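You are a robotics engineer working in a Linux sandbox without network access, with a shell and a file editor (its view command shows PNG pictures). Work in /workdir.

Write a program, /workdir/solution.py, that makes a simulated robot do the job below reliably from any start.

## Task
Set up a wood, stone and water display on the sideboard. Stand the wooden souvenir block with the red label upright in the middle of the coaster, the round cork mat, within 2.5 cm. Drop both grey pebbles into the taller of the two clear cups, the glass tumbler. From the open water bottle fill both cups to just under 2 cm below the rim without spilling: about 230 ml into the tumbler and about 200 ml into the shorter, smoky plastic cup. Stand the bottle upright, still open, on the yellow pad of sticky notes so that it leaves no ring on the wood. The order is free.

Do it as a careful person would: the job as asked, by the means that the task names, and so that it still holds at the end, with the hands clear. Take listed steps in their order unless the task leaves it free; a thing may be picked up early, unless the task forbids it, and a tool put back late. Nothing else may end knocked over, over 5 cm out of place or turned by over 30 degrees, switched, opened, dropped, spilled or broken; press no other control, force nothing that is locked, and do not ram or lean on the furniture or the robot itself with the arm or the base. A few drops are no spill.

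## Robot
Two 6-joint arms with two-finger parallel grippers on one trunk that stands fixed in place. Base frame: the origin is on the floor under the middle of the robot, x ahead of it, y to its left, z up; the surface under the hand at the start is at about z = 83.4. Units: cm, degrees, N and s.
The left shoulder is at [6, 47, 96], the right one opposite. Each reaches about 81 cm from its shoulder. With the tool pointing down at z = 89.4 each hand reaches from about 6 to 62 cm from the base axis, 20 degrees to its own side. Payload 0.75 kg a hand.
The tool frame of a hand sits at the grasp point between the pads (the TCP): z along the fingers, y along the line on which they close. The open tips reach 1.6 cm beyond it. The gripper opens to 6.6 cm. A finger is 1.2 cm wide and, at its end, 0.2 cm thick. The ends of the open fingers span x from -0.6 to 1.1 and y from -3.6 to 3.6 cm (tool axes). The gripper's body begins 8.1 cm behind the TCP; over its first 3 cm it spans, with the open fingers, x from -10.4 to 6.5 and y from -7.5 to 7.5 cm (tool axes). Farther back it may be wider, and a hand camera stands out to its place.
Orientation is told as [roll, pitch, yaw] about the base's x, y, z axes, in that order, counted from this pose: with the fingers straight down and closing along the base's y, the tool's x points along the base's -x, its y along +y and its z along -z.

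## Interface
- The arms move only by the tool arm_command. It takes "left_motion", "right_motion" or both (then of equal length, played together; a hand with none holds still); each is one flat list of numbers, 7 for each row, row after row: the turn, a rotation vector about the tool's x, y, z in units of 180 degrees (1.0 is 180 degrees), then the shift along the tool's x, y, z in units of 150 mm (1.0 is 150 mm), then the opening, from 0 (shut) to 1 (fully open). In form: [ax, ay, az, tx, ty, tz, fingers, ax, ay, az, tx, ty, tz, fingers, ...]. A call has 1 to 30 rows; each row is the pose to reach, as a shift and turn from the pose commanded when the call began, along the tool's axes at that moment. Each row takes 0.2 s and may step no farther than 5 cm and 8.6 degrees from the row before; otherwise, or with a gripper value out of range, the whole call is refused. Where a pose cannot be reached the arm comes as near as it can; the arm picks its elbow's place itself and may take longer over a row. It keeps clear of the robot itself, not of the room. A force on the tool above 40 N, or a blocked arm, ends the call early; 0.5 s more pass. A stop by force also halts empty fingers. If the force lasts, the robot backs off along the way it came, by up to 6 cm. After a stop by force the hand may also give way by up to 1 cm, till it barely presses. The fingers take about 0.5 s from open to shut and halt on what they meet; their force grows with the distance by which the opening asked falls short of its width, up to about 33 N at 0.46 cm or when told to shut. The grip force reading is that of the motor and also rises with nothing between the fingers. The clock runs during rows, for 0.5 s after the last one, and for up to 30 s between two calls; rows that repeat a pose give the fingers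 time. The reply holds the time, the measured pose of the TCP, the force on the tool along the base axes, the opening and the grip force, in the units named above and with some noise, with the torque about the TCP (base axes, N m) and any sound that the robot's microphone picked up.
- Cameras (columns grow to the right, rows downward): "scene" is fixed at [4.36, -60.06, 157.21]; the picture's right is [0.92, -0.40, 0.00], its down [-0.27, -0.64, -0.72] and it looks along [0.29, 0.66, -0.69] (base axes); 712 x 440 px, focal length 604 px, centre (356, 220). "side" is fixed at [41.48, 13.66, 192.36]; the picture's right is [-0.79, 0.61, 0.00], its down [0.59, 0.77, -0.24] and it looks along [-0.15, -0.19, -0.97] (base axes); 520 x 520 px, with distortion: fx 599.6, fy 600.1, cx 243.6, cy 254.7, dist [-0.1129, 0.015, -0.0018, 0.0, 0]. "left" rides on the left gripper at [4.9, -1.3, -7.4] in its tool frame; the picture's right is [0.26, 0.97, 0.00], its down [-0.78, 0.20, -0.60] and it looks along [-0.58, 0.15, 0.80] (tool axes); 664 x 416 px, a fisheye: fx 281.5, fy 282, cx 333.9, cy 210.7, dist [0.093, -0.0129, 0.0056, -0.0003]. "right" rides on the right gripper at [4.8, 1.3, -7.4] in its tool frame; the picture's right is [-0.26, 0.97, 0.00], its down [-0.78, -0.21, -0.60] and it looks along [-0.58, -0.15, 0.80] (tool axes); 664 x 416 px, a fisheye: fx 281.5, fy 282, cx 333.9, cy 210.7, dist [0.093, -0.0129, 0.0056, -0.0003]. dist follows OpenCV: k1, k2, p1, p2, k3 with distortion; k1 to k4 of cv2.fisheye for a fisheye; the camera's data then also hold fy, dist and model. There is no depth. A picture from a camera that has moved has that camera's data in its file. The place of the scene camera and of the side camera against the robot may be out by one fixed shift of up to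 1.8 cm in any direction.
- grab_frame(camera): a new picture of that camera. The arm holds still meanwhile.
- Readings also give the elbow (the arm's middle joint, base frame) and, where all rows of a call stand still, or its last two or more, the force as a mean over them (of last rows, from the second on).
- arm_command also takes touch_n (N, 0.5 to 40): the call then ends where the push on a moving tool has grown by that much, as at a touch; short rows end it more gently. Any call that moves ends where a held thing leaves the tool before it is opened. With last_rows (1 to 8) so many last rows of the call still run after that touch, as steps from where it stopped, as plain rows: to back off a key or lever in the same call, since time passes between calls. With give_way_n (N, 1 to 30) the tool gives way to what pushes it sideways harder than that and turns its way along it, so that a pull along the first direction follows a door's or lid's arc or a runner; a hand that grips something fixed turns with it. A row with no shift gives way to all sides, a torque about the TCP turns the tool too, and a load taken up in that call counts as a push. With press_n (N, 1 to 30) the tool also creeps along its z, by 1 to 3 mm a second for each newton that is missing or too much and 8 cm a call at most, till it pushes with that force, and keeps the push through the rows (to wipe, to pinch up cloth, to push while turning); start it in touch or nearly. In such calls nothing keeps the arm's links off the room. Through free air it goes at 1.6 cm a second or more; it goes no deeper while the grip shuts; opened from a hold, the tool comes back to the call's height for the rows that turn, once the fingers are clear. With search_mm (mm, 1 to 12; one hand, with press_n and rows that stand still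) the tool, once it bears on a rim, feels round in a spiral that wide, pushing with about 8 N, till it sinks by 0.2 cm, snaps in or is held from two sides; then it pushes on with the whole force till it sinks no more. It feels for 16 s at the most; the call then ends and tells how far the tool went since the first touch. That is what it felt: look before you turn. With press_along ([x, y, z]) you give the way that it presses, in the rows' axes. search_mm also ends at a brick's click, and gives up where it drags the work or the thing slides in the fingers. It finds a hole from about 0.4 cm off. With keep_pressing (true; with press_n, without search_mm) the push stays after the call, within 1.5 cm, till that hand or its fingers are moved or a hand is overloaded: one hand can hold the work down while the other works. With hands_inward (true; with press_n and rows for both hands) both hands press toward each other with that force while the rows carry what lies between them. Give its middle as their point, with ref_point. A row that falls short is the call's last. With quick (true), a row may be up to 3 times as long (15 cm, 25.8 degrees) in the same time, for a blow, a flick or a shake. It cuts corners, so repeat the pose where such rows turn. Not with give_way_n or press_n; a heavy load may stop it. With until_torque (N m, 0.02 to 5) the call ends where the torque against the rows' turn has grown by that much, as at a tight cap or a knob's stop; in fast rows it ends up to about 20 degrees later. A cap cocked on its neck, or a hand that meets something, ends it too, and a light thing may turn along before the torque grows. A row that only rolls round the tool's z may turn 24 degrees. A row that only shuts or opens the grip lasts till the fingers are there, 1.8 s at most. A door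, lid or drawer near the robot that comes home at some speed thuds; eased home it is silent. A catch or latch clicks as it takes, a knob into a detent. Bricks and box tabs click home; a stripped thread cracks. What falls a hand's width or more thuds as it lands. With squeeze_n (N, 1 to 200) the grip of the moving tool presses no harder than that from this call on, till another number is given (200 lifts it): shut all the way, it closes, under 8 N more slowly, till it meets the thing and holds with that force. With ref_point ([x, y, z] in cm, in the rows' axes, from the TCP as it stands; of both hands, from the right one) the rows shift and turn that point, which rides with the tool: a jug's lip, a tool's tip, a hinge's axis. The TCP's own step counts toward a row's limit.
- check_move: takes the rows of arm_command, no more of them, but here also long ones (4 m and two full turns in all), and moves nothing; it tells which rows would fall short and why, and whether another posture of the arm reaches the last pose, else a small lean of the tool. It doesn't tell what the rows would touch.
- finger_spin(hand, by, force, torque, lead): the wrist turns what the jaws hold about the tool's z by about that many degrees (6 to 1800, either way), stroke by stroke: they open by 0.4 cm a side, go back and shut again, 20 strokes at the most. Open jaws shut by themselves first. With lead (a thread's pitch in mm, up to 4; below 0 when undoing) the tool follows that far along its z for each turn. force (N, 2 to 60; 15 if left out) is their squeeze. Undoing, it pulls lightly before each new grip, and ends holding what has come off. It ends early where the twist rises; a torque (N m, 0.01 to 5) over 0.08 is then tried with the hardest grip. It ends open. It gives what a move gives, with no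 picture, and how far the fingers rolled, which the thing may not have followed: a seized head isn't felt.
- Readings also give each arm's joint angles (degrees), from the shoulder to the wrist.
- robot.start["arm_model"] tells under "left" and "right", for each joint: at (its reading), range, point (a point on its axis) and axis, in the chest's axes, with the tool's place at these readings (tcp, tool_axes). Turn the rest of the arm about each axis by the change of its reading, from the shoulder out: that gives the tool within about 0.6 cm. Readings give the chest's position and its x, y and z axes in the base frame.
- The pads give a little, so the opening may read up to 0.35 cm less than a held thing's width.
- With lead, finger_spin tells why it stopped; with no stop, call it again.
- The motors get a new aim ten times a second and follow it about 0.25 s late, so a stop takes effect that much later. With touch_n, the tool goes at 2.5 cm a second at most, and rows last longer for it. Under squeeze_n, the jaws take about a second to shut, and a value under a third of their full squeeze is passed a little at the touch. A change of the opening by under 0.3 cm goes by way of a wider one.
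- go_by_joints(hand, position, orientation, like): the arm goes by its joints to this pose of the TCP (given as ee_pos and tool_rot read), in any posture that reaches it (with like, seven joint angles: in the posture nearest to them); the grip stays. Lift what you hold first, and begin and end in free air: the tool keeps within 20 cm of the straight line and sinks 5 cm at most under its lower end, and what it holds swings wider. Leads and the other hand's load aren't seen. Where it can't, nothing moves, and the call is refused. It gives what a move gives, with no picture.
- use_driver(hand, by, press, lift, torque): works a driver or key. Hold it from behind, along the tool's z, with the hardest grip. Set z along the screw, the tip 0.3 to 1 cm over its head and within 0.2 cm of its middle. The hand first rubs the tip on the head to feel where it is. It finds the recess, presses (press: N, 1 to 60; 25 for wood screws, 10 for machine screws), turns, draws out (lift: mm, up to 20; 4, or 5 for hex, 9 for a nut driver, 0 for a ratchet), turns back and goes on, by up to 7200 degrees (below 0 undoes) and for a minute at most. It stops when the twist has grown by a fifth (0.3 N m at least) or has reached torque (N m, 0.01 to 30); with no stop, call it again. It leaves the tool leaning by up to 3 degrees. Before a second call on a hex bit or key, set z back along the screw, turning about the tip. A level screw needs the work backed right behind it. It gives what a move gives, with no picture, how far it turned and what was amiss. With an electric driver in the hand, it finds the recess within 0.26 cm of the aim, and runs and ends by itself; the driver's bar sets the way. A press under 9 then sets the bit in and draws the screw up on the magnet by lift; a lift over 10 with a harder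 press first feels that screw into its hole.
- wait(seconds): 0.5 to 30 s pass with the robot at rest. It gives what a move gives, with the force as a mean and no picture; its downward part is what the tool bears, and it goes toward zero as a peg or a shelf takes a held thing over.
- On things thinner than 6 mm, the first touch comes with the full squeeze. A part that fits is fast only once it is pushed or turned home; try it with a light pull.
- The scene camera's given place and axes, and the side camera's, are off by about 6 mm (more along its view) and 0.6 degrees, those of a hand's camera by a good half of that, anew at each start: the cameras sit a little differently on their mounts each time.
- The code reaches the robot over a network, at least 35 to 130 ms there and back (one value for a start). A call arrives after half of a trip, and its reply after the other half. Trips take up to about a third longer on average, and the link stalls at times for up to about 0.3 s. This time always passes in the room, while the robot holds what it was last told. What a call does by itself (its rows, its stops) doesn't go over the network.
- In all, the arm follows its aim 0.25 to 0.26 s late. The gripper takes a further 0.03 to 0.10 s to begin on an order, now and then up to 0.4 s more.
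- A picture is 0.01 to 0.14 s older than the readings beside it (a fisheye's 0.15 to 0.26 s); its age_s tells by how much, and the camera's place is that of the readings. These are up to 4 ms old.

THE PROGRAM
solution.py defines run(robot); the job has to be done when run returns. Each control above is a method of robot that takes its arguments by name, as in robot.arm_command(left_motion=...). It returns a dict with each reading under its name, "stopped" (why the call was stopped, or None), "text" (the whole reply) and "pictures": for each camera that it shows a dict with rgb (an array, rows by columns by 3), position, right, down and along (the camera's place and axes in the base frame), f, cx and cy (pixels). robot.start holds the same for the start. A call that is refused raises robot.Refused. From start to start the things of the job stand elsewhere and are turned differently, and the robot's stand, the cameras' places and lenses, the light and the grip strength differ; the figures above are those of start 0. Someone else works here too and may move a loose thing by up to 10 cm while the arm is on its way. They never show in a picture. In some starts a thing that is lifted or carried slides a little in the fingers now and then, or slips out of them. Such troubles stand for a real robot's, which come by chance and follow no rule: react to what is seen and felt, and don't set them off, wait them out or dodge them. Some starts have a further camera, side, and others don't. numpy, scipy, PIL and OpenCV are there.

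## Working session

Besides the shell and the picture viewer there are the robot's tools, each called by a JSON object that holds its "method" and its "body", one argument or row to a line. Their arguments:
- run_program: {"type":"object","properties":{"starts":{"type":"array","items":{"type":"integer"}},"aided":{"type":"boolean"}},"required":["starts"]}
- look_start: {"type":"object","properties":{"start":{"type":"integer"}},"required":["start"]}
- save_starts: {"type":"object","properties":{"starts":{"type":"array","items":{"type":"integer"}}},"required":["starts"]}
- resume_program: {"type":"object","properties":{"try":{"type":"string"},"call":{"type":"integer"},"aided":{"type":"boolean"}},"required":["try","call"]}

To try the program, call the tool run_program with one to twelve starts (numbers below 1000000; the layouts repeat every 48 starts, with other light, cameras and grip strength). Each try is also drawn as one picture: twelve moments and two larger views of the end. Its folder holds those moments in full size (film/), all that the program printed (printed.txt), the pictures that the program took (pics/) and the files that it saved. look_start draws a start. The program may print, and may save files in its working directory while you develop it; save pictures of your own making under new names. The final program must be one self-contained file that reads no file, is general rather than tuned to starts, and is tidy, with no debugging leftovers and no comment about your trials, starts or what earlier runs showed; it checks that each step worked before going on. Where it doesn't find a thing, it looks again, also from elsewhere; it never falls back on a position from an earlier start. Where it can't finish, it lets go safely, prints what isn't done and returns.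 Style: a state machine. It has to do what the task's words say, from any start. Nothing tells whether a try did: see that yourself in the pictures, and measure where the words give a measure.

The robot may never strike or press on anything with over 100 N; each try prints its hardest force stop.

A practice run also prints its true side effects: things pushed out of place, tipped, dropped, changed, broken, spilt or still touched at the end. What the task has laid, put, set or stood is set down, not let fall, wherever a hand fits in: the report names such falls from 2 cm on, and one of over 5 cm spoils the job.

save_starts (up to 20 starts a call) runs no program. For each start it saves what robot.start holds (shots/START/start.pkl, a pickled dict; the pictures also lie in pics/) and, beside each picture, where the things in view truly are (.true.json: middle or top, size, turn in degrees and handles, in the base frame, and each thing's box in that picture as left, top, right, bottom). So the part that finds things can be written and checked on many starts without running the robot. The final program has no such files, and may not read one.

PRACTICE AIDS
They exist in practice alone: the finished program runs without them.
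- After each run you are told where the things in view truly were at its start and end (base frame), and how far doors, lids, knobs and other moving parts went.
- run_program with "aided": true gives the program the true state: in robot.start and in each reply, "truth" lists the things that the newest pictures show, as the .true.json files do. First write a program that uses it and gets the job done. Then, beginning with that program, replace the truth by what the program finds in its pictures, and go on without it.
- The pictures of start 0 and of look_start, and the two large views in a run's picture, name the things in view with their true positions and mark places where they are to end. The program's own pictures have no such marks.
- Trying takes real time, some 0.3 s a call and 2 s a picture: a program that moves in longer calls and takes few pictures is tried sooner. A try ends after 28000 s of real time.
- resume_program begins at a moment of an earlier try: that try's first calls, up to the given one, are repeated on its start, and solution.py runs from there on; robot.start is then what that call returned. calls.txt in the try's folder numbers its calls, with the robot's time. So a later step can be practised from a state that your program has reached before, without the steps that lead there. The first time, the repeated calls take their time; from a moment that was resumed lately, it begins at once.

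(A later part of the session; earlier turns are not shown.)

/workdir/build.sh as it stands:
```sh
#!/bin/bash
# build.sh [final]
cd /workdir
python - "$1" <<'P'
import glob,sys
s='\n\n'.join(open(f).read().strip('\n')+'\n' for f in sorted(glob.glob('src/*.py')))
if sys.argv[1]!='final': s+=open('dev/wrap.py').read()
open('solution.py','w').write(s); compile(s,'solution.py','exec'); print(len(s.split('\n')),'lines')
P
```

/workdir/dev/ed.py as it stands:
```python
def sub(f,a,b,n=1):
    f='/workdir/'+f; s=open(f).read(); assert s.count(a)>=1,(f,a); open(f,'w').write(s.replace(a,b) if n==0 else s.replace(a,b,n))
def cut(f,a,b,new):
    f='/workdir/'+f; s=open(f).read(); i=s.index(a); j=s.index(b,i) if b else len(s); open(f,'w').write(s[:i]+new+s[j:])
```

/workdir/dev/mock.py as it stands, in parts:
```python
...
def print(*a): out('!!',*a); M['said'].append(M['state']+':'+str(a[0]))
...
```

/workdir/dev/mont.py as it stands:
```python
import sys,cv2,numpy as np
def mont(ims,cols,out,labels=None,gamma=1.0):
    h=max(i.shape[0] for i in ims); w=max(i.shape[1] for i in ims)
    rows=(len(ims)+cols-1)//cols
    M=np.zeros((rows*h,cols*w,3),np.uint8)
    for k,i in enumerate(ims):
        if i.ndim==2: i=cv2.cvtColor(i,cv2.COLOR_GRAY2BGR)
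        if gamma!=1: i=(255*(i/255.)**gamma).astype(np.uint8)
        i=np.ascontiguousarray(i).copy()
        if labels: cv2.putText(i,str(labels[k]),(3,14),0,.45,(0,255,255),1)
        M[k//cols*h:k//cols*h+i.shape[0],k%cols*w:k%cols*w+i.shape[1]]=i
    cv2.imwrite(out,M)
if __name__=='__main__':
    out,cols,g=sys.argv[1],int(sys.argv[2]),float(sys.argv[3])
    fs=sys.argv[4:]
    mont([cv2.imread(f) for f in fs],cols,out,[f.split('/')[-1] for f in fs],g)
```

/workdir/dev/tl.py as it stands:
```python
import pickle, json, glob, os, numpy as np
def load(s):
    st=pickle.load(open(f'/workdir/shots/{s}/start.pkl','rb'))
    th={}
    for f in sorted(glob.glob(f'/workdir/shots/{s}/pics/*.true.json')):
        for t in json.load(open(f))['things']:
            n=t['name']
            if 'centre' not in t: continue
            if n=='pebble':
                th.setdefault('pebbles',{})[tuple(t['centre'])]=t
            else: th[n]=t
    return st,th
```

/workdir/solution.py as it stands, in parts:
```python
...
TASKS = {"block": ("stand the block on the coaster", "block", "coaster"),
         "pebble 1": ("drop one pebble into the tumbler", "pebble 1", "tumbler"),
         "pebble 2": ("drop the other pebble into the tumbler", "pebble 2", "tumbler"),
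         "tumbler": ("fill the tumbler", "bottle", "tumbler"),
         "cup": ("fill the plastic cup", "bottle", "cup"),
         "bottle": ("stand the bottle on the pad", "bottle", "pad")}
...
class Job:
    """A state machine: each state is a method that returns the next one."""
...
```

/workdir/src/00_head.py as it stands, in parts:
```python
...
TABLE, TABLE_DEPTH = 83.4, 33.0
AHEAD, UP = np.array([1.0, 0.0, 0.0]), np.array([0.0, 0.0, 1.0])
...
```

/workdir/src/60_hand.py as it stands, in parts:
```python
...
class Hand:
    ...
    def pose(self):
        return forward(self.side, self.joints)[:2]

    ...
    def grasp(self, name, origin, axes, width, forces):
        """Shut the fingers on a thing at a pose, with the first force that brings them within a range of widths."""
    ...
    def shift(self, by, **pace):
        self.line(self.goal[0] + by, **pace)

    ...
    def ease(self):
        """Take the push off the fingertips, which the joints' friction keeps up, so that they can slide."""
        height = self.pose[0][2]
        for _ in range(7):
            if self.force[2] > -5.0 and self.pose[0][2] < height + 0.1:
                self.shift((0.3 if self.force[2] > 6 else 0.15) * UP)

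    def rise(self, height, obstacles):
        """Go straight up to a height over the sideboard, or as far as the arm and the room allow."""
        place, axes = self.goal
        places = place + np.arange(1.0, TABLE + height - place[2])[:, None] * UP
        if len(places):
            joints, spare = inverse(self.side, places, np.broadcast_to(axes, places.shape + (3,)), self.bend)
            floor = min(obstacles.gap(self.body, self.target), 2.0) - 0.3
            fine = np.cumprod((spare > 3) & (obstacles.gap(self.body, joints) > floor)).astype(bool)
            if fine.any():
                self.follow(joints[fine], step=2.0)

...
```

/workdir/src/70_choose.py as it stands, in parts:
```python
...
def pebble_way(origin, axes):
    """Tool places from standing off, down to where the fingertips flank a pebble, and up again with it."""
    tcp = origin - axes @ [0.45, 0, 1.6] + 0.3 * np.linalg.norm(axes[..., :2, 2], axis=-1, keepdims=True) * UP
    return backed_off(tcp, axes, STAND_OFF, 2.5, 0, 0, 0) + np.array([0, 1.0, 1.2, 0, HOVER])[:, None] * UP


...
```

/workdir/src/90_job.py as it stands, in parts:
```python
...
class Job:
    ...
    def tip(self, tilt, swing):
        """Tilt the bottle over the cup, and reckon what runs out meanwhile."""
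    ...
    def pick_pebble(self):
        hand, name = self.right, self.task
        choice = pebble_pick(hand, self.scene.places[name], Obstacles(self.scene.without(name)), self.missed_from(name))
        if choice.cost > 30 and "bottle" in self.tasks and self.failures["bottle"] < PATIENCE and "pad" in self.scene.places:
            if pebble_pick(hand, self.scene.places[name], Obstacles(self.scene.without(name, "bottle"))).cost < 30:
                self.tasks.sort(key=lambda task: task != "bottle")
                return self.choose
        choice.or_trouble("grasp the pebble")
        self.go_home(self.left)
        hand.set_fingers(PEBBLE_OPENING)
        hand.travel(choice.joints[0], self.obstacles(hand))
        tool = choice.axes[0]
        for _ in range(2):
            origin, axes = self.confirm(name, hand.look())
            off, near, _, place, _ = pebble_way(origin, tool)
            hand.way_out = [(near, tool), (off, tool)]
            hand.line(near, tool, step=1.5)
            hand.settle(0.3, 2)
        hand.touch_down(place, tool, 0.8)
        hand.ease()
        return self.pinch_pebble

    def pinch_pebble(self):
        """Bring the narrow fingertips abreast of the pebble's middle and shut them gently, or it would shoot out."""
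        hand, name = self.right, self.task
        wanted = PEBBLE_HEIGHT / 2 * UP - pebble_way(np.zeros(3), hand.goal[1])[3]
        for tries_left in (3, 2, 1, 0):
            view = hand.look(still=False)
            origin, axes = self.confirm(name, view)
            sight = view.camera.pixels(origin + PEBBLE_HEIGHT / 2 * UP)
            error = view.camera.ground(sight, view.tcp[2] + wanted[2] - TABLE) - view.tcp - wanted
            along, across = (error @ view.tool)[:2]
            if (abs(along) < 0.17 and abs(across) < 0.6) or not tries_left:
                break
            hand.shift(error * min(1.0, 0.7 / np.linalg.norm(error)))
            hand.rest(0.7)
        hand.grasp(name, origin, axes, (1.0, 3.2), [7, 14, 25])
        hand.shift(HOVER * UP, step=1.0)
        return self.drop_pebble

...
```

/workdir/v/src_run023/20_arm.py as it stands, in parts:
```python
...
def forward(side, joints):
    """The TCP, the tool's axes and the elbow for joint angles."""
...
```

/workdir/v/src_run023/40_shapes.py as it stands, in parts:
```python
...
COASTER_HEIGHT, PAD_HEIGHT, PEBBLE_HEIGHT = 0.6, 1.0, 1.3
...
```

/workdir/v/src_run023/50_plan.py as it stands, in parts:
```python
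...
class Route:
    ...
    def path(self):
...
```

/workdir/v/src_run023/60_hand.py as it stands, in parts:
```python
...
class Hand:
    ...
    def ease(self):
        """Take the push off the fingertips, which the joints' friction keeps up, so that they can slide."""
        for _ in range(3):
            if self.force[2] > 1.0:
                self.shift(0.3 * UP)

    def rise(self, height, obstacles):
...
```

```bash
cd /workdir && cat dev/lib.py | head -60; cat > dev/t77.py <<'E'
# per pebble grasp: rise of the hand between the touch and the closing, drift, dip, width and outcome
import sys,re; sys.path.insert(0,'dev')
from lib import *
for d in sorted(glob.glob('runs/'+sys.argv[1])):
    if not os.path.exists(d+'/log.pkl'): continue
    log=pickle.load(open(d+'/log.pkl','rb')); M=[m for m in log.get('moves',[]) if m['side']=='right' and 'offsets' in m]
    for i in range(1,len(M)):
        if M[i]['state'] in('pick_pebble','pinch_pebble') and M[i-1]['width']>4.3 and M[i]['width']<4.3 and M[i-1]['width']<5:
            P=[forward('right',m['readings']+m['offsets']) for m in M[max(i-12,0):i]]; z=np.array([p[0][2] for p in P]); k=z.argmin(); ax=P[-1][1]
            dip=np.degrees(np.arcsin(-ax[2,2])); tip=P[k][0]+P[k][1]@[.45,0,1.6]
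            print(d[5:8],d[-3:],'dip %2.0f'%dip,'tip %.2f'%(tip[2]-TABLE-.3*np.cos(np.radians(dip))),'rise %.2f'%(z[-1]-z[k]),'drift',((P[-1][0]-P[k][0])@ax).round(2),'F %3.0f'%M[i-1]['force'][2],'w',[m['width'] for m in M[i:i+5]])
E
python dev/t77.py '02[0-3]_*'
```

```text
import sys,glob,pickle,json,os,time
sys.path.insert(0,'/workdir/dev')
exec(''.join(open(f).read() for f in sorted(glob.glob('/workdir/src/*.py'))))
from mont import mont
from tl import load
np.set_printoptions(precision=2,suppress=True,linewidth=170)
def reading_axes(a): return Rotation.from_euler('xyz',a,degrees=True).as_matrix()@TOOL_DOWN
def given_mount(st,h):
    C=Camera(st['pictures'][h]); Rt=reading_axes(st[h+'_tool_rot'])
    return C.posed(Rt.T@(C.place-st[h+'_ee_pos']),Rt.T@C.axes)
def load_survey(d):
    rec=pickle.load(open(d+'/rec.pkl','rb')); st=rec[0]
    for h in('left','right'):
        j=json.load(open(f'{d}/pics/000_{h}.json')); j['rgb']=cv2.imread(f'{d}/pics/000_{h}.png')[:,:,::-1]; st['pictures'][h]=j
    return st,rec
def truth_of(s):
    _,th=load(s%48); return th
def draw(im,uv,col=(0,0,255),k=1):
    for u,v in np.reshape(uv,(-1,2)):
        if 0<=(u+.5)*k<im.shape[1]-1 and 0<=(v+.5)*k<im.shape[0]-1: im[int((v+.5)*k),int((u+.5)*k)]=col
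def survey_views(d,skip=('rshut','r7','r8','l3','l4')):
    st,rec=load_survey(d); V=[]
    for h in('right','left'):
        m=given_mount(st,h); Ps=[(r['pictures'][h],r['extra']['tag']) for r in rec[1:] if h in r['pictures'] and r['extra']['tag'] not in skip]
        c=calibrate_mount(m,[p['rgb'] for p,_ in Ps[:2]]); mask=finger_mask(c,6.6,4)
        for p,tag in Ps+[(st['pictures'][h],h[0]+'s')]:
            C=Camera(p); Rt=C.axes@m.axes.T; tcp=C.place-Rt@m.place
            v=View(h,inverse(h,tcp,Rt,1)[0],c,np.ascontiguousarray(p['rgb']),mask); v.tag=tag; V.append(v)
    return V
def ortho(V,P,stat=np.nanmedian):
    import warnings; warnings.simplefilter('ignore'); S=[]
    for v in V:
        uv=v.camera.pixels(P); im=sample(v.rgb[:,:,::-1].astype(np.float32),uv); im[~v.shows(uv)|(np.linalg.norm(P-v.camera.place,axis=-1)>60)]=np.nan; S.append(im)
    return np.nan_to_num(stat(S,0)).astype(np.uint8)
def cached_views(s):
    V=[]
    for side,j,md,rgb,mask,p,a,tag in pickle.load(open(f'/workdir/v/views{s}.pkl','rb')):
        m=Camera.__new__(Camera); m.__dict__.update(md); v=View(side,j,m,rgb,mask); v.camera=v.camera.posed(p,a); v.tag=tag
        v.tool=a@m.axes.T; v.tcp=p-v.tool@m.place; V.append(v)
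    return V
LAY=pickle.load(open('/workdir/v/layouts.pkl','rb'))
def ticks(im,k,r0,c0,step=1):
    im=np.ascontiguousarray(im)
    for i in np.arange(r0%(k*step),im.shape[0],k*step):
        for j in np.arange(c0%(k*step),im.shape[1],k*step):
            cv2.circle(im,(int(j),int(i)),1+(i==r0 or j==c0),(0,255,0),-1) if (i==r0 or j==c0 or ((i-r0)%(5*k)==0 and (j-c0)%(5*k)==0)) else im.__setitem__((int(i),int(j)),(0,255,0))
    return im
def true_places(s):
    l=LAY[s%48]; P={n:np.r_[l[n],0] for n in('coaster','tumbler','cup','bottle','pad','lid','chest') if np.isfinite(l[n]).all()}
    P['block']=np.r_[l['block']+[0,.9],0]; P['pad'][2]=np.radians(l['padyaw']); P['trophy']=np.r_[l['chest']+[-.7,-15.7],0]; P['wall']=np.array([l['chest'][0]+8.3,0,0])
    for i,p in enumerate(l['pebbles']): P[f'pebble {i+1}']=np.r_[p[0],0]
    return P
def wo(P,*n): return {k:v for k,v in P.items() if k not in n}
TRUE_NAMES = {'block': 'wooden souvenir block', 'bottle': 'water bottle', 'cup': 'clear pen cup', 'pad': 'sticky notes', 'trophy': 'brass trophy', 'chest': 'keepsake chest'}
class Run:
    def __init__(s,d):
        s.d=d=glob.glob('/workdir/runs/'+d)[0]; s.log=pickle.load(open(d+'/log.pkl','rb')); s.recs=s.log['views']; s.start=int(d.split('start')[1]); s.name=d.split('/')[-1]
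        s.files=[f for f in sorted(glob.glob(d+'/pics/*.png')) if not os.path.basename(f).startswith('000')]; s.events=s.log['events']
    def view(s,i):
        r=s.recs[i]; f=s.files[r['pic']] if r['pic']>=0 else s.d+'/pics/000_%s.png'%r['side']
020 140 dip 70 tip 0.12 rise 0.03 drift [-0.22  0.09  0.05] F   1 w [1.86, 1.86, 1.89, 1.89, 1.89]
020 140 dip 42 tip 0.15 rise 0.08 drift [ 0.05 -0.05 -0.17] F  -4 w [1.91, 1.9, 1.81, 0.0, 2.9]
020 140 dip 41 tip 0.17 rise 0.00 drift [0. 0. 0.] F  -5 w [1.98, 1.98, 1.98, 1.98, 1.98]
020 142 dip 89 tip -0.08 rise 0.00 drift [0.15 0.11 0.  ] F   0 w [1.81, 1.81, 1.81, 1.8, 1.8]
020 142 dip 80 tip 0.01 rise 0.00 drift [0. 0. 0.] F   0 w [1.86, 1.86, 1.86, 1.86, 1.86]
020 143 dip 90 tip 0.16 rise 0.08 drift [ 0.06 -0.11 -0.08] F  -0 w [1.84, 1.84, 1.84, 1.68, 1.68]
020 143 dip 80 tip 0.18 rise 0.04 drift [-0.02  0.03 -0.04] F  -1 w [1.84, 1.84, 1.84, 1.84, 1.84]
020 144 dip 90 tip 0.18 rise 0.00 drift [0. 0. 0.] F  -2 w [2.01, 2.01, 2.01, 2.01, 2.01]
020 144 dip 80 tip 0.21 rise 0.05 drift [ 0.03  0.13 -0.06] F   1 w [2.59, 2.59, 2.59, 2.59, 2.59]
020 145 dip 80 tip -0.39 rise 0.01 drift [ 0.16  0.19 -0.04] F   0 w [2.09, 2.09, 2.09, 2.09, 2.09]
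020 145 dip 80 tip -0.38 rise 0.13 drift [ 0.06  0.15 -0.14] F  -1 w [1.93, 1.93, 1.93, 1.93, 1.93]
020 146 dip 80 tip 0.17 rise 0.08 drift [-0.02 -0.11 -0.08] F  -2 w [1.91, 1.91, 1.91, 1.91, 1.91]
020 146 dip 42 tip 0.35 rise 0.03 drift [ 0.15 -0.21 -0.22] F  -5 w [2.03, 2.03, 2.03, 0.01, 3.02]
020 146 dip 79 tip 0.23 rise 0.08 drift [ 0.19  0.01 -0.05] F  -1 w [2.05, 2.05, 2.05, 2.05, 2.05]
020 148 dip 90 tip 0.09 rise 0.04 drift [ 0.14 -0.02 -0.04] F  -0 w [1.9, 1.9, 1.9, 1.9, 1.9]
020 148 dip 60 tip 0.20 rise 0.05 drift [ 0.01 -0.02 -0.06] F  -2 w [2.22, 2.22, 2.22, 2.22, 2.22]
020 149 dip 60 tip 0.31 rise 0.09 drift [ 0.    0.04 -0.11] F   0 w [1.89, 1.88, 1.88, 1.88, 1.88]
020 149 dip 80 tip 0.25 rise 0.00 drift [0. 0. 0.] F  -0 w [1.86, 1.86, 1.86, 1.86, 1.86]
021 150 dip 90 tip -0.11 rise 0.04 drift [ 0.01 -0.07 -0.04] F  -0 w [1.87, 1.87, 1.87, 1.87, 1.87]
021 150 dip 90 tip -0.13 rise 0.05 drift [ 0.03 -0.04 -0.05] F  -2 w [1.97, 1.97, 1.97, 1.97, 1.97]
021 151 dip 89 tip -0.10 rise 0.04 drift [-0.03  0.25 -0.04] F  -2 w [1.93, 1.93, 1.93, 1.93, 1.93]
021 151 dip 90 tip -0.08 rise 0.00 drift [0.02 0.17 0.  ] F  -1 w [1.93, 1.93, 1.93, 1.93, 1.93]
021 152 dip 90 tip -0.35 rise 0.07 drift [ 0.12  0.1  -0.07] F   0 w [1.75, 1.75, 1.75, 1.75, 1.75]
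021 153 dip 90 tip 0.16 rise 0.01 drift [ 0.02 -0.19 -0.01] F   0 w [2.07, 2.07, 2.07, 2.07, 2.07]
021 153 dip 80 tip 0.13 rise 0.01 drift [ 0.1  -0.   -0.03] F  -3 w [1.88, 1.88, 1.88, 1.88, 1.88]
021 154 dip 90 tip -0.07 rise 0.05 drift [-0.   -0.12 -0.05] F   0 w [1.81, 1.81, 1.81, 1.81, 1.81]
021 154 dip 60 tip 0.11 rise 0.10 drift [ 0.21 -0.03  0.  ] F  -2 w [1.9, 1.9, 1.9, 1.9, 1.9]
021 155 dip 70 tip 0.17 rise 0.01 drift [0.03 0.22 0.  ] F   0 w [1.85, 1.85, 1.83, 1.83, 1.83]
021 155 dip 90 tip 0.08 rise 0.00 drift [0.03 0.1  0.  ] F   0 w [1.95, 1.95, 1.95, 1.95, 1.95]
021 156 dip 80 tip 0.11 rise 0.04 drift [ 0.01 -0.   -0.05] F  -3 w [1.93, 1.93, 1.93, 0.0, 2.9]
021 156 dip 70 tip 0.20 rise 0.03 drift [ 0.01  0.23 -0.03] F  -2 w [1.86, 1.86, 1.86, 1.86, 1.86]
021 157 dip 70 tip 0.23 rise 0.01 drift [ 0.14 -0.27 -0.05] F  -5 w [1.85, 1.85, 1.91, 1.87, 1.87]
021 157 dip 50 tip 0.22 rise 0.00 drift [ 0.06  0.1  -0.05] F  -4 w [1.87, 1.87, 1.87, 1.87, 1.87]
023 152 dip 89 tip -0.24 rise 0.07 drift [ 0.11  0.06 -0.07] F  -1 w [1.81, 1.81, 1.81, 1.81, 1.81]
023 152 dip 80 tip -0.02 rise 0.00 drift [0. 0. 0.] F   1 w [1.85, 1.85, 1.85, 1.85, 1.85]
023 156 dip 80 tip 0.17 rise 0.00 drift [0. 0. 0.] F   0 w [1.89, 1.89, 1.89, 1.89, 1.89]
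023 156 dip 60 tip 0.21 rise 0.02 drift [ 0.04 -0.05 -0.04] F  -3 w [1.95, 1.95, 1.95, 1.95, 1.95]
023 157 dip 70 tip 0.24 rise 0.02 drift [ 0.   -0.   -0.03] F  -1 w [1.82, 1.82, 0.92, 2.82, 2.82]
023 157 dip 70 tip 0.18 rise 0.00 drift [0. 0. 0.] F  -5 w [1.93, 1.93, 1.93, 1.93, 1.93]
023 158 dip 89 tip -0.16 rise 0.04 drift [-0.15 -0.24 -0.04] F  -1 w [1.87, 1.87, 1.87, 1.87, 1.87]
023 158 dip 60 tip -0.23 rise 0.03 drift [-0.03 -0.08 -0.02] F   0 w [1.88, 1.88, 1.88, 1.88, 1.88]
023 159 dip 90 tip -0.29 rise 0.08 drift [-0.14  0.08 -0.08] F   1 w [1.73, 1.74, 1.74, 1.74, 1.74]
023 159 dip 89 tip -0.08 rise 0.00 drift [0.11 0.09 0.  ] F  -4 w [0.02, 4.61, 4.61, 4.61, 4.61]
023 159 dip 90 tip -0.11 rise 0.06 drift [-0.06 -0.06 -0.06] F  -0 w [1.95, 1.95, 1.95, 1.95, 1.95]
023 160 dip 60 tip 0.02 rise 0.05 drift [ 0.17 -0.04  0.04] F   0 w [1.9, 1.9, 1.9, 1.9, 1.9]
023 160 dip 60 tip 0.03 rise 0.03 drift [ 0.07 -0.09  0.  ] F  -1 w [1.88, 1.88, 1.88, 1.88, 1.88]
023 161 dip 90 tip 0.03 rise 0.00 drift [0. 0. 0.] F  -0 w [1.87, 1.87, 1.87, 1.87, 1.87]
023 161 dip 80 tip 0.10 rise 0.06 drift [ 0.01  0.12 -0.06] F  -1 w [2.11, 2.11, 2.11, 2.11, 2.11]
023 162 dip 70 tip 0.05 rise 0.03 drift [-0.    0.04 -0.04] F  -3 w [1.84, 1.84, 1.84, 1.84, 1.84]
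023 162 dip 90 tip -0.07 rise 0.05 drift [ 0.03  0.11 -0.04] F   1 w [1.94, 1.94, 1.94, 1.94, 1.94]
```

```bash
cd /workdir && cat > /tmp/e.py <<'E'
exec(open('/workdir/dev/ed.py').read())
cut('src/60_hand.py','''        height = self.pose[0][2]
        for _ in range(7):''','''
    def rise(''','''        for _ in range(3):
            if self.force[2] > 1.0:
                self.shift(0.3 * UP)
''')
cut('src/90_job.py','''        return self.pinch_pebble
''','''        hand.grasp(name, origin, axes, (1.0, 3.2), [7, 14, 25])''','')
sub('src/70_choose.py','''    """Tool places from standing off, down to where the fingertips flank a pebble, and up again with it."""
    tcp = origin - axes @ [0.45, 0, 1.6] + 0.3 * np.linalg.norm(axes[..., :2, 2], axis=-1, keepdims=True) * UP
''','''    """Tool places from standing off, down to where the narrow pads flank a pebble's middle, and up again with it."""
    tip_height = 0.45 * np.linalg.norm(axes[..., :2, 2], axis=-1, keepdims=True)
    tip = origin + PEBBLE_HEIGHT / 2 * UP + (tip_height - PEBBLE_HEIGHT / 2) / axes[..., 2:, 2] * axes[..., 2]
    tcp = tip - axes @ [0.45, 0, 1.6]
''')
E
python /tmp/e.py; cat dev/ed.py; diff -r src v/src_run023; grep -n "PEBBLE_HEIGHT" src/*.py | head
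```

```text
def sub(f,a,b,n=1):
    f='/workdir/'+f; s=open(f).read(); assert s.count(a)>=1,(f,a); open(f,'w').write(s.replace(a,b) if n==0 else s.replace(a,b,n))
def cut(f,a,b,new):
    f='/workdir/'+f; s=open(f).read(); i=s.index(a); j=s.index(b,i) if b else len(s); open(f,'w').write(s[:i]+new+s[j:])
diff -r src/00_head.py v/src_run023/00_head.py
17c17
< FULL_OPENING, FULL_SQUEEZE = 6.6, 200
---
> FULL_OPENING = 6.6
diff -r src/60_hand.py v/src_run023/60_hand.py
66,71c66,68
<     def grasp(self, name, origin, axes, width, forces):
<         """Shut the fingers on a thing at a pose, with the first force that brings them within a range of widths."""
<         for force in forces:
<             self.set_fingers(0.0, squeeze_n=force)
<             if self.width < width[1]:
<                 break
---
>     def grasp(self, name, origin, axes, width, force):
>         """Shut the fingers on a thing at a pose, which should leave them within a range of widths."""
>         self.set_fingers(0.0, squeeze_n=force)
273c270
<         if opening != self.opening or options:
---
>         if opening != self.opening:
diff -r src/70_choose.py v/src_run023/70_choose.py
75c75
<     grasps += [((0, HEADSTOCK_Y, 11.0), dip, roll, 1.0, 3.0) for dip in 90 + span(60, 7.5) for roll in (0, 180)]
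---
>     grasps += [((0, HEADSTOCK_Y, 11.0), dip, roll, 1.0, 3.0) for dip in range(30, 151, 15) for roll in (0, 180)]
110,113c110,111
<     """Tool places from standing off, down to where the narrow pads flank a pebble's middle, and up again with it."""
<     tip_height = 0.45 * np.linalg.norm(axes[..., :2, 2], axis=-1, keepdims=True)
<     tip = origin + PEBBLE_HEIGHT / 2 * UP + (tip_height - PEBBLE_HEIGHT / 2) / axes[..., 2:, 2] * axes[..., 2]
<     tcp = tip - axes @ [0.45, 0, 1.6]
---
>     """Tool places from standing off, down to where the fingertips flank a pebble, and up again with it."""
>     tcp = origin - axes @ [0.45, 0, 1.6] + 0.3 * np.linalg.norm(axes[..., :2, 2], axis=-1, keepdims=True) * UP
diff -r src/90_job.py v/src_run023/90_job.py
284c284
<         hand.grasp("block", origin, axes, (width - 0.7, width + 0.7), [FULL_SQUEEZE])
---
>         hand.grasp("block", origin, axes, (width - 0.7, width + 0.7), 200)
323c323
<         hand.grasp(name, origin, axes, (1.0, 3.2), [7, 14, 25])
---
>         hand.grasp(name, origin, axes, (1.0, 3.2), 30)
390c390
<         hand.grasp("bottle", origin, axes, (5.4, 6.4), [FULL_SQUEEZE])
---
>         hand.grasp("bottle", origin, axes, (5.4, 6.4), 200)
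src/40_shapes.py:151:COASTER_HEIGHT, PAD_HEIGHT, PEBBLE_HEIGHT = 0.6, 1.0, 1.3
src/40_shapes.py:175:    "pebble": Stone((1.27, 1.03, PEBBLE_HEIGHT / 2)),
src/50_plan.py:16:    "pebble": [prism(radius=1.3, top=PEBBLE_HEIGHT)],
src/70_choose.py:112:    tip = origin + PEBBLE_HEIGHT / 2 * UP + (tip_height - PEBBLE_HEIGHT / 2) / axes[..., 2:, 2] * axes[..., 2]
```

```bash
cd /workdir && ./build.sh && cat >> solution.py <<'E'
for _k in ('block','tumbler','cup'): del TASKS[_k]
_choose = Job.choose
def choose(job):
    if job.tasks == ['bottle']: job.tasks = []
    return _choose(job)
Job.choose = choose
E
python -c "import ast;ast.parse(open('solution.py').read())"
```

```text
2179 lines
```

{"method": "run_program", "body": {
  "starts": [157,159,156,146,140,132],
  "aided": true
}}

```text
start 157: the program ran to its end; ended at 291 s after 193 calls; force stops 0; side effects: none; picture: runs/025_start157/film.png
truly, at the start (base frame, cm): wooden souvenir block middle [39.8, -7.1, 89.7], turned -90.0 degrees; coaster top [33.3, 17.3, 84.0], turned 32.0 degrees; pebble middle [35.7, -34.4, 84.1], turned -117.0 degrees; tumbler middle [29.3, -15.9, 88.0], turned 165.0 degrees; pebble middle [31.7, -34.0, 84.1], turned -99.0 degrees; water bottle middle [39.1, -28.2, 94.1], turned -98.0 degrees; clear pen cup middle [52.0, -17.8, 87.2], turned 58.0 degrees; sticky notes middle [49.2, -29.7, 83.9], turned -96.0 degrees; model ship middle [45.2, 58.0, 103.6], turned -90.0 degrees; forest picture block middle [39.5, 49.7, 87.4], turned -90.0 degrees; right light bar button middle [52.2, -59.3, 95.6], slid to -0.0 (shut 0.0, open 0.3); lid middle [47.0, -50.1, 84.1], turned -90.0 degrees; coaster middle [33.3, 17.3, 83.7], turned 32.0 degrees; brass trophy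 middle [50.0, -6.0, 93.1], turned -90.0 degrees
truly, at the end (base frame, cm): wooden souvenir block middle [39.8, -7.1, 89.7], turned -90.0 degrees; coaster top [33.3, 17.3, 84.0], turned 32.0 degrees; pebble middle [31.0, -17.4, 85.6], turned -5.0 degrees; tumbler middle [29.3, -15.9, 88.0], turned 165.0 degrees; pebble middle [28.1, -16.2, 85.3], turned 32.0 degrees; water bottle middle [49.2, -30.0, 95.1], turned -99.0 degrees; clear pen cup middle [52.0, -17.8, 87.2], turned 58.0 degrees; sticky notes middle [49.2, -29.7, 83.9], turned -96.0 degrees; model ship middle [45.2, 58.0, 103.6], turned -90.0 degrees; forest picture block middle [39.5, 49.7, 87.4], turned -90.0 degrees; right light bar button middle [52.2, -59.3, 95.6], slid to -0.0 (shut 0.0, open 0.3); lid middle [47.0, -50.1, 84.1], turned -90.0 degrees; coaster middle [33.3, 17.3, 83.7], turned 32.0 degrees
truly, parts that move: right light bar button slides from 0 (shut) to 3 (open) mm: -0 at the start, -0 to -0 on the way, -0 at the end; keepsake chest lid turns from 0 (shut) to 92 (open) degrees: -0 at the start, -0 to -0 on the way, -0 at the end; keepsake chest drawer slides from 0 (shut) to 90 (open) mm: 0 at the start, 0 to 0 on the way, 0 at the end; sideboard drawer slides from 0 (shut) to 195 (open) mm: 0 at the start, 0 to 0 on the way, 0 at the end
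Trouble: the pebble 1 is not where it was.
Trouble: the pebble fell beside the tumbler.
Trouble: no room to grasp the pebble.
Trouble: no room to grasp the pebble.
Trouble: no room to grasp the pebble.
Trouble: no room to grasp the pebble.
Not done: drop the other pebble into the tumbler.

start 159: the program ran to its end; ended at 159 s after 108 calls; force stops 0; side effects: none; picture: runs/025_start159/film.png
truly, at the start (base frame, cm): wooden souvenir block middle [36.1, 1.4, 89.7], turned -90.0 degrees; coaster top [35.6, 22.5, 84.0], turned 71.0 degrees; pebble middle [29.5, -25.1, 84.1], turned 36.0 degrees; tumbler middle [37.2, -10.8, 88.0], turned 1.0 degrees; pebble middle [51.1, -31.5, 84.1], turned -97.0 degrees; water bottle middle [37.5, -34.2, 94.1], turned -76.0 degrees; clear pen cup middle [49.9, -10.0, 87.2], turned 157.0 degrees; sticky notes middle [49.3, -22.2, 83.9], turned 58.0 degrees; model ship middle [45.3, 58.0, 103.6], turned -90.0 degrees; forest picture block middle [39.5, 49.7, 87.4], turned -90.0 degrees; lid middle [47.0, -41.2, 84.1], turned -90.0 degrees; right light bar button middle [52.2, -59.3, 95.6], slid to -0.0 (shut 0.0, open 0.3); keepsake chest lid middle [50.4, 18.6, 95.4], turned to -0.0 degrees (shut 0.0, open 92.0); coaster middle [35.6, 22.5, 83.7], turned 71.0 degrees; camera middle [48.5, 14.2, 101.1], turned -90.0 degrees
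truly, at the end (base frame, cm): wooden souvenir block middle [36.1, 1.4, 89.7], turned -90.0 degrees; coaster top [35.6, 22.5, 84.0], turned 71.0 degrees; pebble middle [37.4, -8.6, 85.3], turned -21.0 degrees; tumbler middle [37.2, -10.8, 88.0], turned 1.0 degrees; pebble middle [37.2, -11.0, 85.3], turned -121.0 degrees; water bottle middle [37.5, -34.2, 94.1], turned -76.0 degrees; clear pen cup middle [49.9, -10.0, 87.2], turned 157.0 degrees; sticky notes middle [49.3, -22.2, 83.9], turned 58.0 degrees; model ship middle [45.3, 58.0, 103.6], turned -90.0 degrees; forest picture block middle [39.5, 49.7, 87.4], turned -90.0 degrees; right light bar button middle [52.2, -59.3, 95.6], slid to -0.0 (shut 0.0, open 0.3); lid middle [47.0, -41.2, 84.1], turned -90.0 degrees; coaster middle [35.6, 22.5, 83.7], turned 71.0 degrees; keepsake chest lid middle [50.4, 18.6, 95.4], turned to -0.0 degrees (shut 0.0, open 92.0); camera middle [48.5, 14.2, 101.1], turned -90.0 degrees
truly, parts that move: right light bar button slides from 0 (shut) to 3 (open) mm: -0 at the start, -0 to -0 on the way, -0 at the end; keepsake chest lid turns from 0 (shut) to 92 (open) degrees: -0 at the start, -0 to -0 on the way, -0 at the end; keepsake chest drawer slides from 0 (shut) to 90 (open) mm: 0 at the start, 0 to 0 on the way, 0 at the end; sideboard drawer slides from 0 (shut) to 195 (open) mm: 0 at the start, 0 to 0 on the way, 0 at the end

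start 156: the program ran to its end; ended at 136 s after 97 calls; force stops 0; side effects: none; picture: runs/025_start156/film.png
truly, at the start (base frame, cm): wooden souvenir block middle [37.5, -8.9, 89.7], turned -90.0 degrees; coaster top [35.6, 20.2, 84.0], turned -80.0 degrees; pebble middle [30.9, -32.4, 84.1], turned 10.0 degrees; tumbler middle [39.9, -25.6, 88.0], turned -74.0 degrees; pebble middle [43.3, -17.1, 84.1], turned 24.0 degrees; water bottle middle [40.1, -37.7, 94.1], turned -153.0 degrees; clear pen cup middle [54.2, -15.9, 87.2], turned 80.0 degrees; sticky notes middle [52.8, -39.8, 83.9], turned 27.0 degrees; right light bar button middle [52.2, -54.3, 95.6], slid to -0.0 (shut 0.0, open 0.3); model ship middle [45.2, 63.0, 103.6], turned -90.0 degrees; lid middle [47.0, -48.3, 84.1], turned -90.0 degrees; forest picture block middle [39.5, 54.7, 87.4], turned -90.0 degrees; coaster middle [35.6, 20.2, 83.7], turned -80.0 degrees
truly, at the end (base frame, cm): wooden souvenir block middle [37.5, -8.9, 89.7], turned -90.0 degrees; coaster top [35.6, 20.2, 84.0], turned -80.0 degrees; pebble middle [41.0, -26.6, 85.3], turned 34.0 degrees; tumbler middle [39.9, -25.6, 88.0], turned -74.0 degrees; pebble middle [39.1, -24.5, 85.3], turned 64.0 degrees; water bottle middle [40.1, -37.7, 94.1], turned -153.0 degrees; clear pen cup middle [54.2, -15.9, 87.2], turned 80.0 degrees; sticky notes middle [52.8, -39.8, 83.9], turned 27.0 degrees; model ship middle [45.2, 63.0, 103.6], turned -90.0 degrees; right light bar button middle [52.2, -54.3, 95.6], slid to -0.0 (shut 0.0, open 0.3); forest picture block middle [39.5, 54.7, 87.4], turned -90.0 degrees; lid middle [47.0, -48.3, 84.1], turned -90.0 degrees; coaster middle [35.6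, 20.2, 83.7], turned -80.0 degrees
truly, parts that move: right light bar button slides from 0 (shut) to 3 (open) mm: -0 at the start, -0 to -0 on the way, -0 at the end; keepsake chest lid turns from 0 (shut) to 92 (open) degrees: -0 at the start, -0 to -0 on the way, -0 at the end; keepsake chest drawer slides from 0 (shut) to 90 (open) mm: 0 at the start, 0 to 0 on the way, 0 at the end; sideboard drawer slides from 0 (shut) to 195 (open) mm: 0 at the start, 0 to 0 on the way, 0 at the end

start 146: the program ran to its end; ended at 151 s after 109 calls; force stops 0; side effects: none; picture: runs/025_start146/film.png
truly, at the start (base frame, cm): wooden souvenir block middle [37.5, -4.0, 89.7], turned -90.0 degrees; coaster top [31.8, 14.3, 84.0], turned 135.0 degrees; pebble middle [33.6, -25.3, 84.1], turned 179.0 degrees; tumbler middle [30.2, -15.6, 88.0], turned 93.0 degrees; pebble middle [50.9, -22.8, 84.1], turned 171.0 degrees; water bottle middle [41.0, -31.5, 94.1], turned 73.0 degrees; clear pen cup middle [47.6, -10.4, 87.2], turned -127.0 degrees; sticky notes middle [52.5, -34.8, 83.9], turned -63.0 degrees; model ship middle [45.3, 68.0, 103.6], turned -90.0 degrees; right light bar button middle [52.2, -49.3, 95.6], slid to -0.0 (shut 0.0, open 0.3); forest picture block middle [39.5, 59.7, 87.4], turned -90.0 degrees; lid middle [47.0, -43.4, 84.1], turned -90.0 degrees; keepsake chest lid middle [50.4, 16.4, 95.4], turned to -0.0 degrees (shut 0.0, open 92.0); camera middle [48.5, 12.0, 101.1], turned -90.0 degrees; brass trophy middle [50.0, 0.7, 93.1], turned -90.0 degrees
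truly, at the end (base frame, cm): wooden souvenir block middle [37.5, -4.0, 89.7], turned -90.0 degrees; coaster top [31.8, 14.3, 84.0], turned 135.0 degrees; pebble middle [31.9, -15.5, 85.3], turned -154.0 degrees; tumbler middle [30.2, -15.6, 88.0], turned 93.0 degrees; pebble middle [29.4, -16.1, 85.3], turned -132.0 degrees; water bottle middle [41.0, -31.5, 94.1], turned 73.0 degrees; clear pen cup middle [47.6, -10.4, 87.2], turned -127.0 degrees; sticky notes middle [52.5, -34.8, 83.9], turned -63.0 degrees; right light bar button middle [52.2, -49.3, 95.6], slid to -0.0 (shut 0.0, open 0.3); model ship middle [45.3, 68.0, 103.6], turned -90.0 degrees; forest picture block middle [39.5, 59.7, 87.4], turned -90.0 degrees; lid middle [47.0, -43.4, 84.1], turned -90.0 degrees; keepsake chest lid middle [50.4, 16.4, 95.4], turned to -0.0 degrees (shut 0.0, open 92.0); camera middle [48.5, 12.0, 101.1], turned -90.0 degrees
truly, parts that move: right light bar button slides from 0 (shut) to 3 (open) mm: -0 at the start, -0 to -0 on the way, -0 at the end; keepsake chest lid turns from 0 (shut) to 92 (open) degrees: -0 at the start, -0 to -0 on the way, -0 at the end; keepsake chest drawer slides from 0 (shut) to 90 (open) mm: 0 at the start, 0 to 0 on the way, 0 at the end; sideboard drawer slides from 0 (shut) to 195 (open) mm: 0 at the start, 0 to 0 on the way, 0 at the end

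start 140: the program ran to its end; ended at 168 s after 117 calls; force stops 0; side effects: none; picture: runs/025_start140/film.png
truly, at the start (base frame, cm): wooden souvenir block middle [43.4, -4.7, 89.7], turned -90.0 degrees; coaster top [35.4, 19.6, 84.0], turned -89.0 degrees; pebble middle [35.2, -28.9, 84.1], turned -26.0 degrees; tumbler middle [35.3, -19.9, 88.0], turned -176.0 degrees; pebble middle [42.4, -20.2, 84.1], turned -148.0 degrees; water bottle middle [39.6, -36.7, 94.1], turned 127.0 degrees; clear pen cup middle [54.2, -19.9, 87.2], turned 155.0 degrees; sticky notes middle [53.5, -33.2, 83.9], turned -22.0 degrees; model ship middle [50.3, 57.9, 103.6], turned -90.0 degrees; right light bar button middle [57.2, -59.3, 95.6], slid to -0.0 (shut 0.0, open 0.3); lid middle [48.6, -46.0, 84.1], turned -90.0 degrees; forest picture block middle [44.5, 49.7, 87.4], turned -90.0 degrees; coaster middle [35.4, 19.6, 83.7], turned -89.0 degrees
truly, at the end (base frame, cm): wooden souvenir block middle [43.4, -4.7, 89.7], turned -90.0 degrees; coaster top [35.4, 19.6, 84.0], turned -89.0 degrees; pebble middle [34.6, -17.7, 85.7], turned 177.0 degrees; tumbler middle [35.3, -19.9, 88.0], turned -176.0 degrees; pebble middle [34.0, -19.3, 85.3], turned -129.0 degrees; water bottle middle [39.6, -36.7, 94.1], turned 127.0 degrees; clear pen cup middle [54.2, -19.9, 87.2], turned 155.0 degrees; sticky notes middle [53.5, -33.2, 83.9], turned -22.0 degrees; model ship middle [50.3, 57.9, 103.6], turned -90.0 degrees; forest picture block middle [44.5, 49.7, 87.4], turned -90.0 degrees; lid middle [48.6, -46.0, 84.1], turned -90.0 degrees; right light bar button middle [57.2, -59.3, 95.6], slid to -0.0 (shut 0.0, open 0.3); coaster middle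 [35.4, 19.6, 83.7], turned -89.0 degrees
truly, parts that move: right light bar button slides from 0 (shut) to 3 (open) mm: -0 at the start, -0 to -0 on the way, -0 at the end; keepsake chest lid turns from 0 (shut) to 92 (open) degrees: -0 at the start, -0 to -0 on the way, -0 at the end; keepsake chest drawer slides from 0 (shut) to 90 (open) mm: 0 at the start, 0 to 0 on the way, 0 at the end; sideboard drawer slides from 0 (shut) to 195 (open) mm: 0 at the start, 0 to 0 on the way, 0 at the end

start 132: the program ran to its end; ended at 217 s after 150 calls; force stops 0; side effects: none; picture: runs/025_start132/film.png
truly, at the start (base frame, cm): wooden souvenir block middle [37.5, -7.9, 89.7], turned -90.0 degrees; coaster top [31.6, 8.9, 84.0], turned -34.0 degrees; pebble middle [34.0, -27.9, 84.1], turned -126.0 degrees; tumbler middle [35.9, -19.3, 88.0], turned -93.0 degrees; pebble middle [39.6, -28.2, 84.1], turned -43.0 degrees; water bottle middle [39.9, -35.1, 94.1], turned 7.0 degrees; clear pen cup middle [48.9, -18.2, 87.2], turned -66.0 degrees; sticky notes middle [53.1, -33.1, 83.9], turned 39.0 degrees; model ship middle [45.3, 63.0, 103.6], turned -90.0 degrees; forest picture block middle [39.5, 54.7, 87.4], turned -90.0 degrees; right light bar button middle [52.2, -54.3, 95.6], slid to -0.0 (shut 0.0, open 0.3); lid middle [47.0, -47.3, 84.1], turned -90.0 degrees; brass trophy middle [50.0, -3.2, 93.1], turned -90.0 degrees
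truly, at the end (base frame, cm): wooden souvenir block middle [37.5, -7.9, 89.7], turned -90.0 degrees; coaster top [31.6, 8.9, 84.0], turned -34.0 degrees; pebble middle [33.8, -19.3, 85.4], turned 129.0 degrees; tumbler middle [35.9, -19.2, 88.0], turned -91.0 degrees; pebble middle [35.9, -19.3, 85.3], turned -43.0 degrees; water bottle middle [53.0, -32.9, 95.1], turned 7.0 degrees; clear pen cup middle [48.9, -18.2, 87.2], turned -66.0 degrees; sticky notes middle [53.1, -33.1, 83.9], turned 39.0 degrees; model ship middle [45.3, 63.0, 103.6], turned -90.0 degrees; right light bar button middle [52.2, -54.3, 95.6], slid to -0.0 (shut 0.0, open 0.3); forest picture block middle [39.5, 54.7, 87.4], turned -90.0 degrees; lid middle [47.0, -47.3, 84.1], turned -90.0 degrees
truly, parts that move: right light bar button slides from 0 (shut) to 3 (open) mm: -0 at the start, -0 to -0 on the way, -0 at the end; keepsake chest lid turns from 0 (shut) to 92 (open) degrees: -0 at the start, -0 to -0 on the way, -0 at the end; keepsake chest drawer slides from 0 (shut) to 90 (open) mm: 0 at the start, 0 to 0 on the way, 0 at the end; sideboard drawer slides from 0 (shut) to 195 (open) mm: 0 at the start, 0 to 0 on the way, 0 at the end
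```

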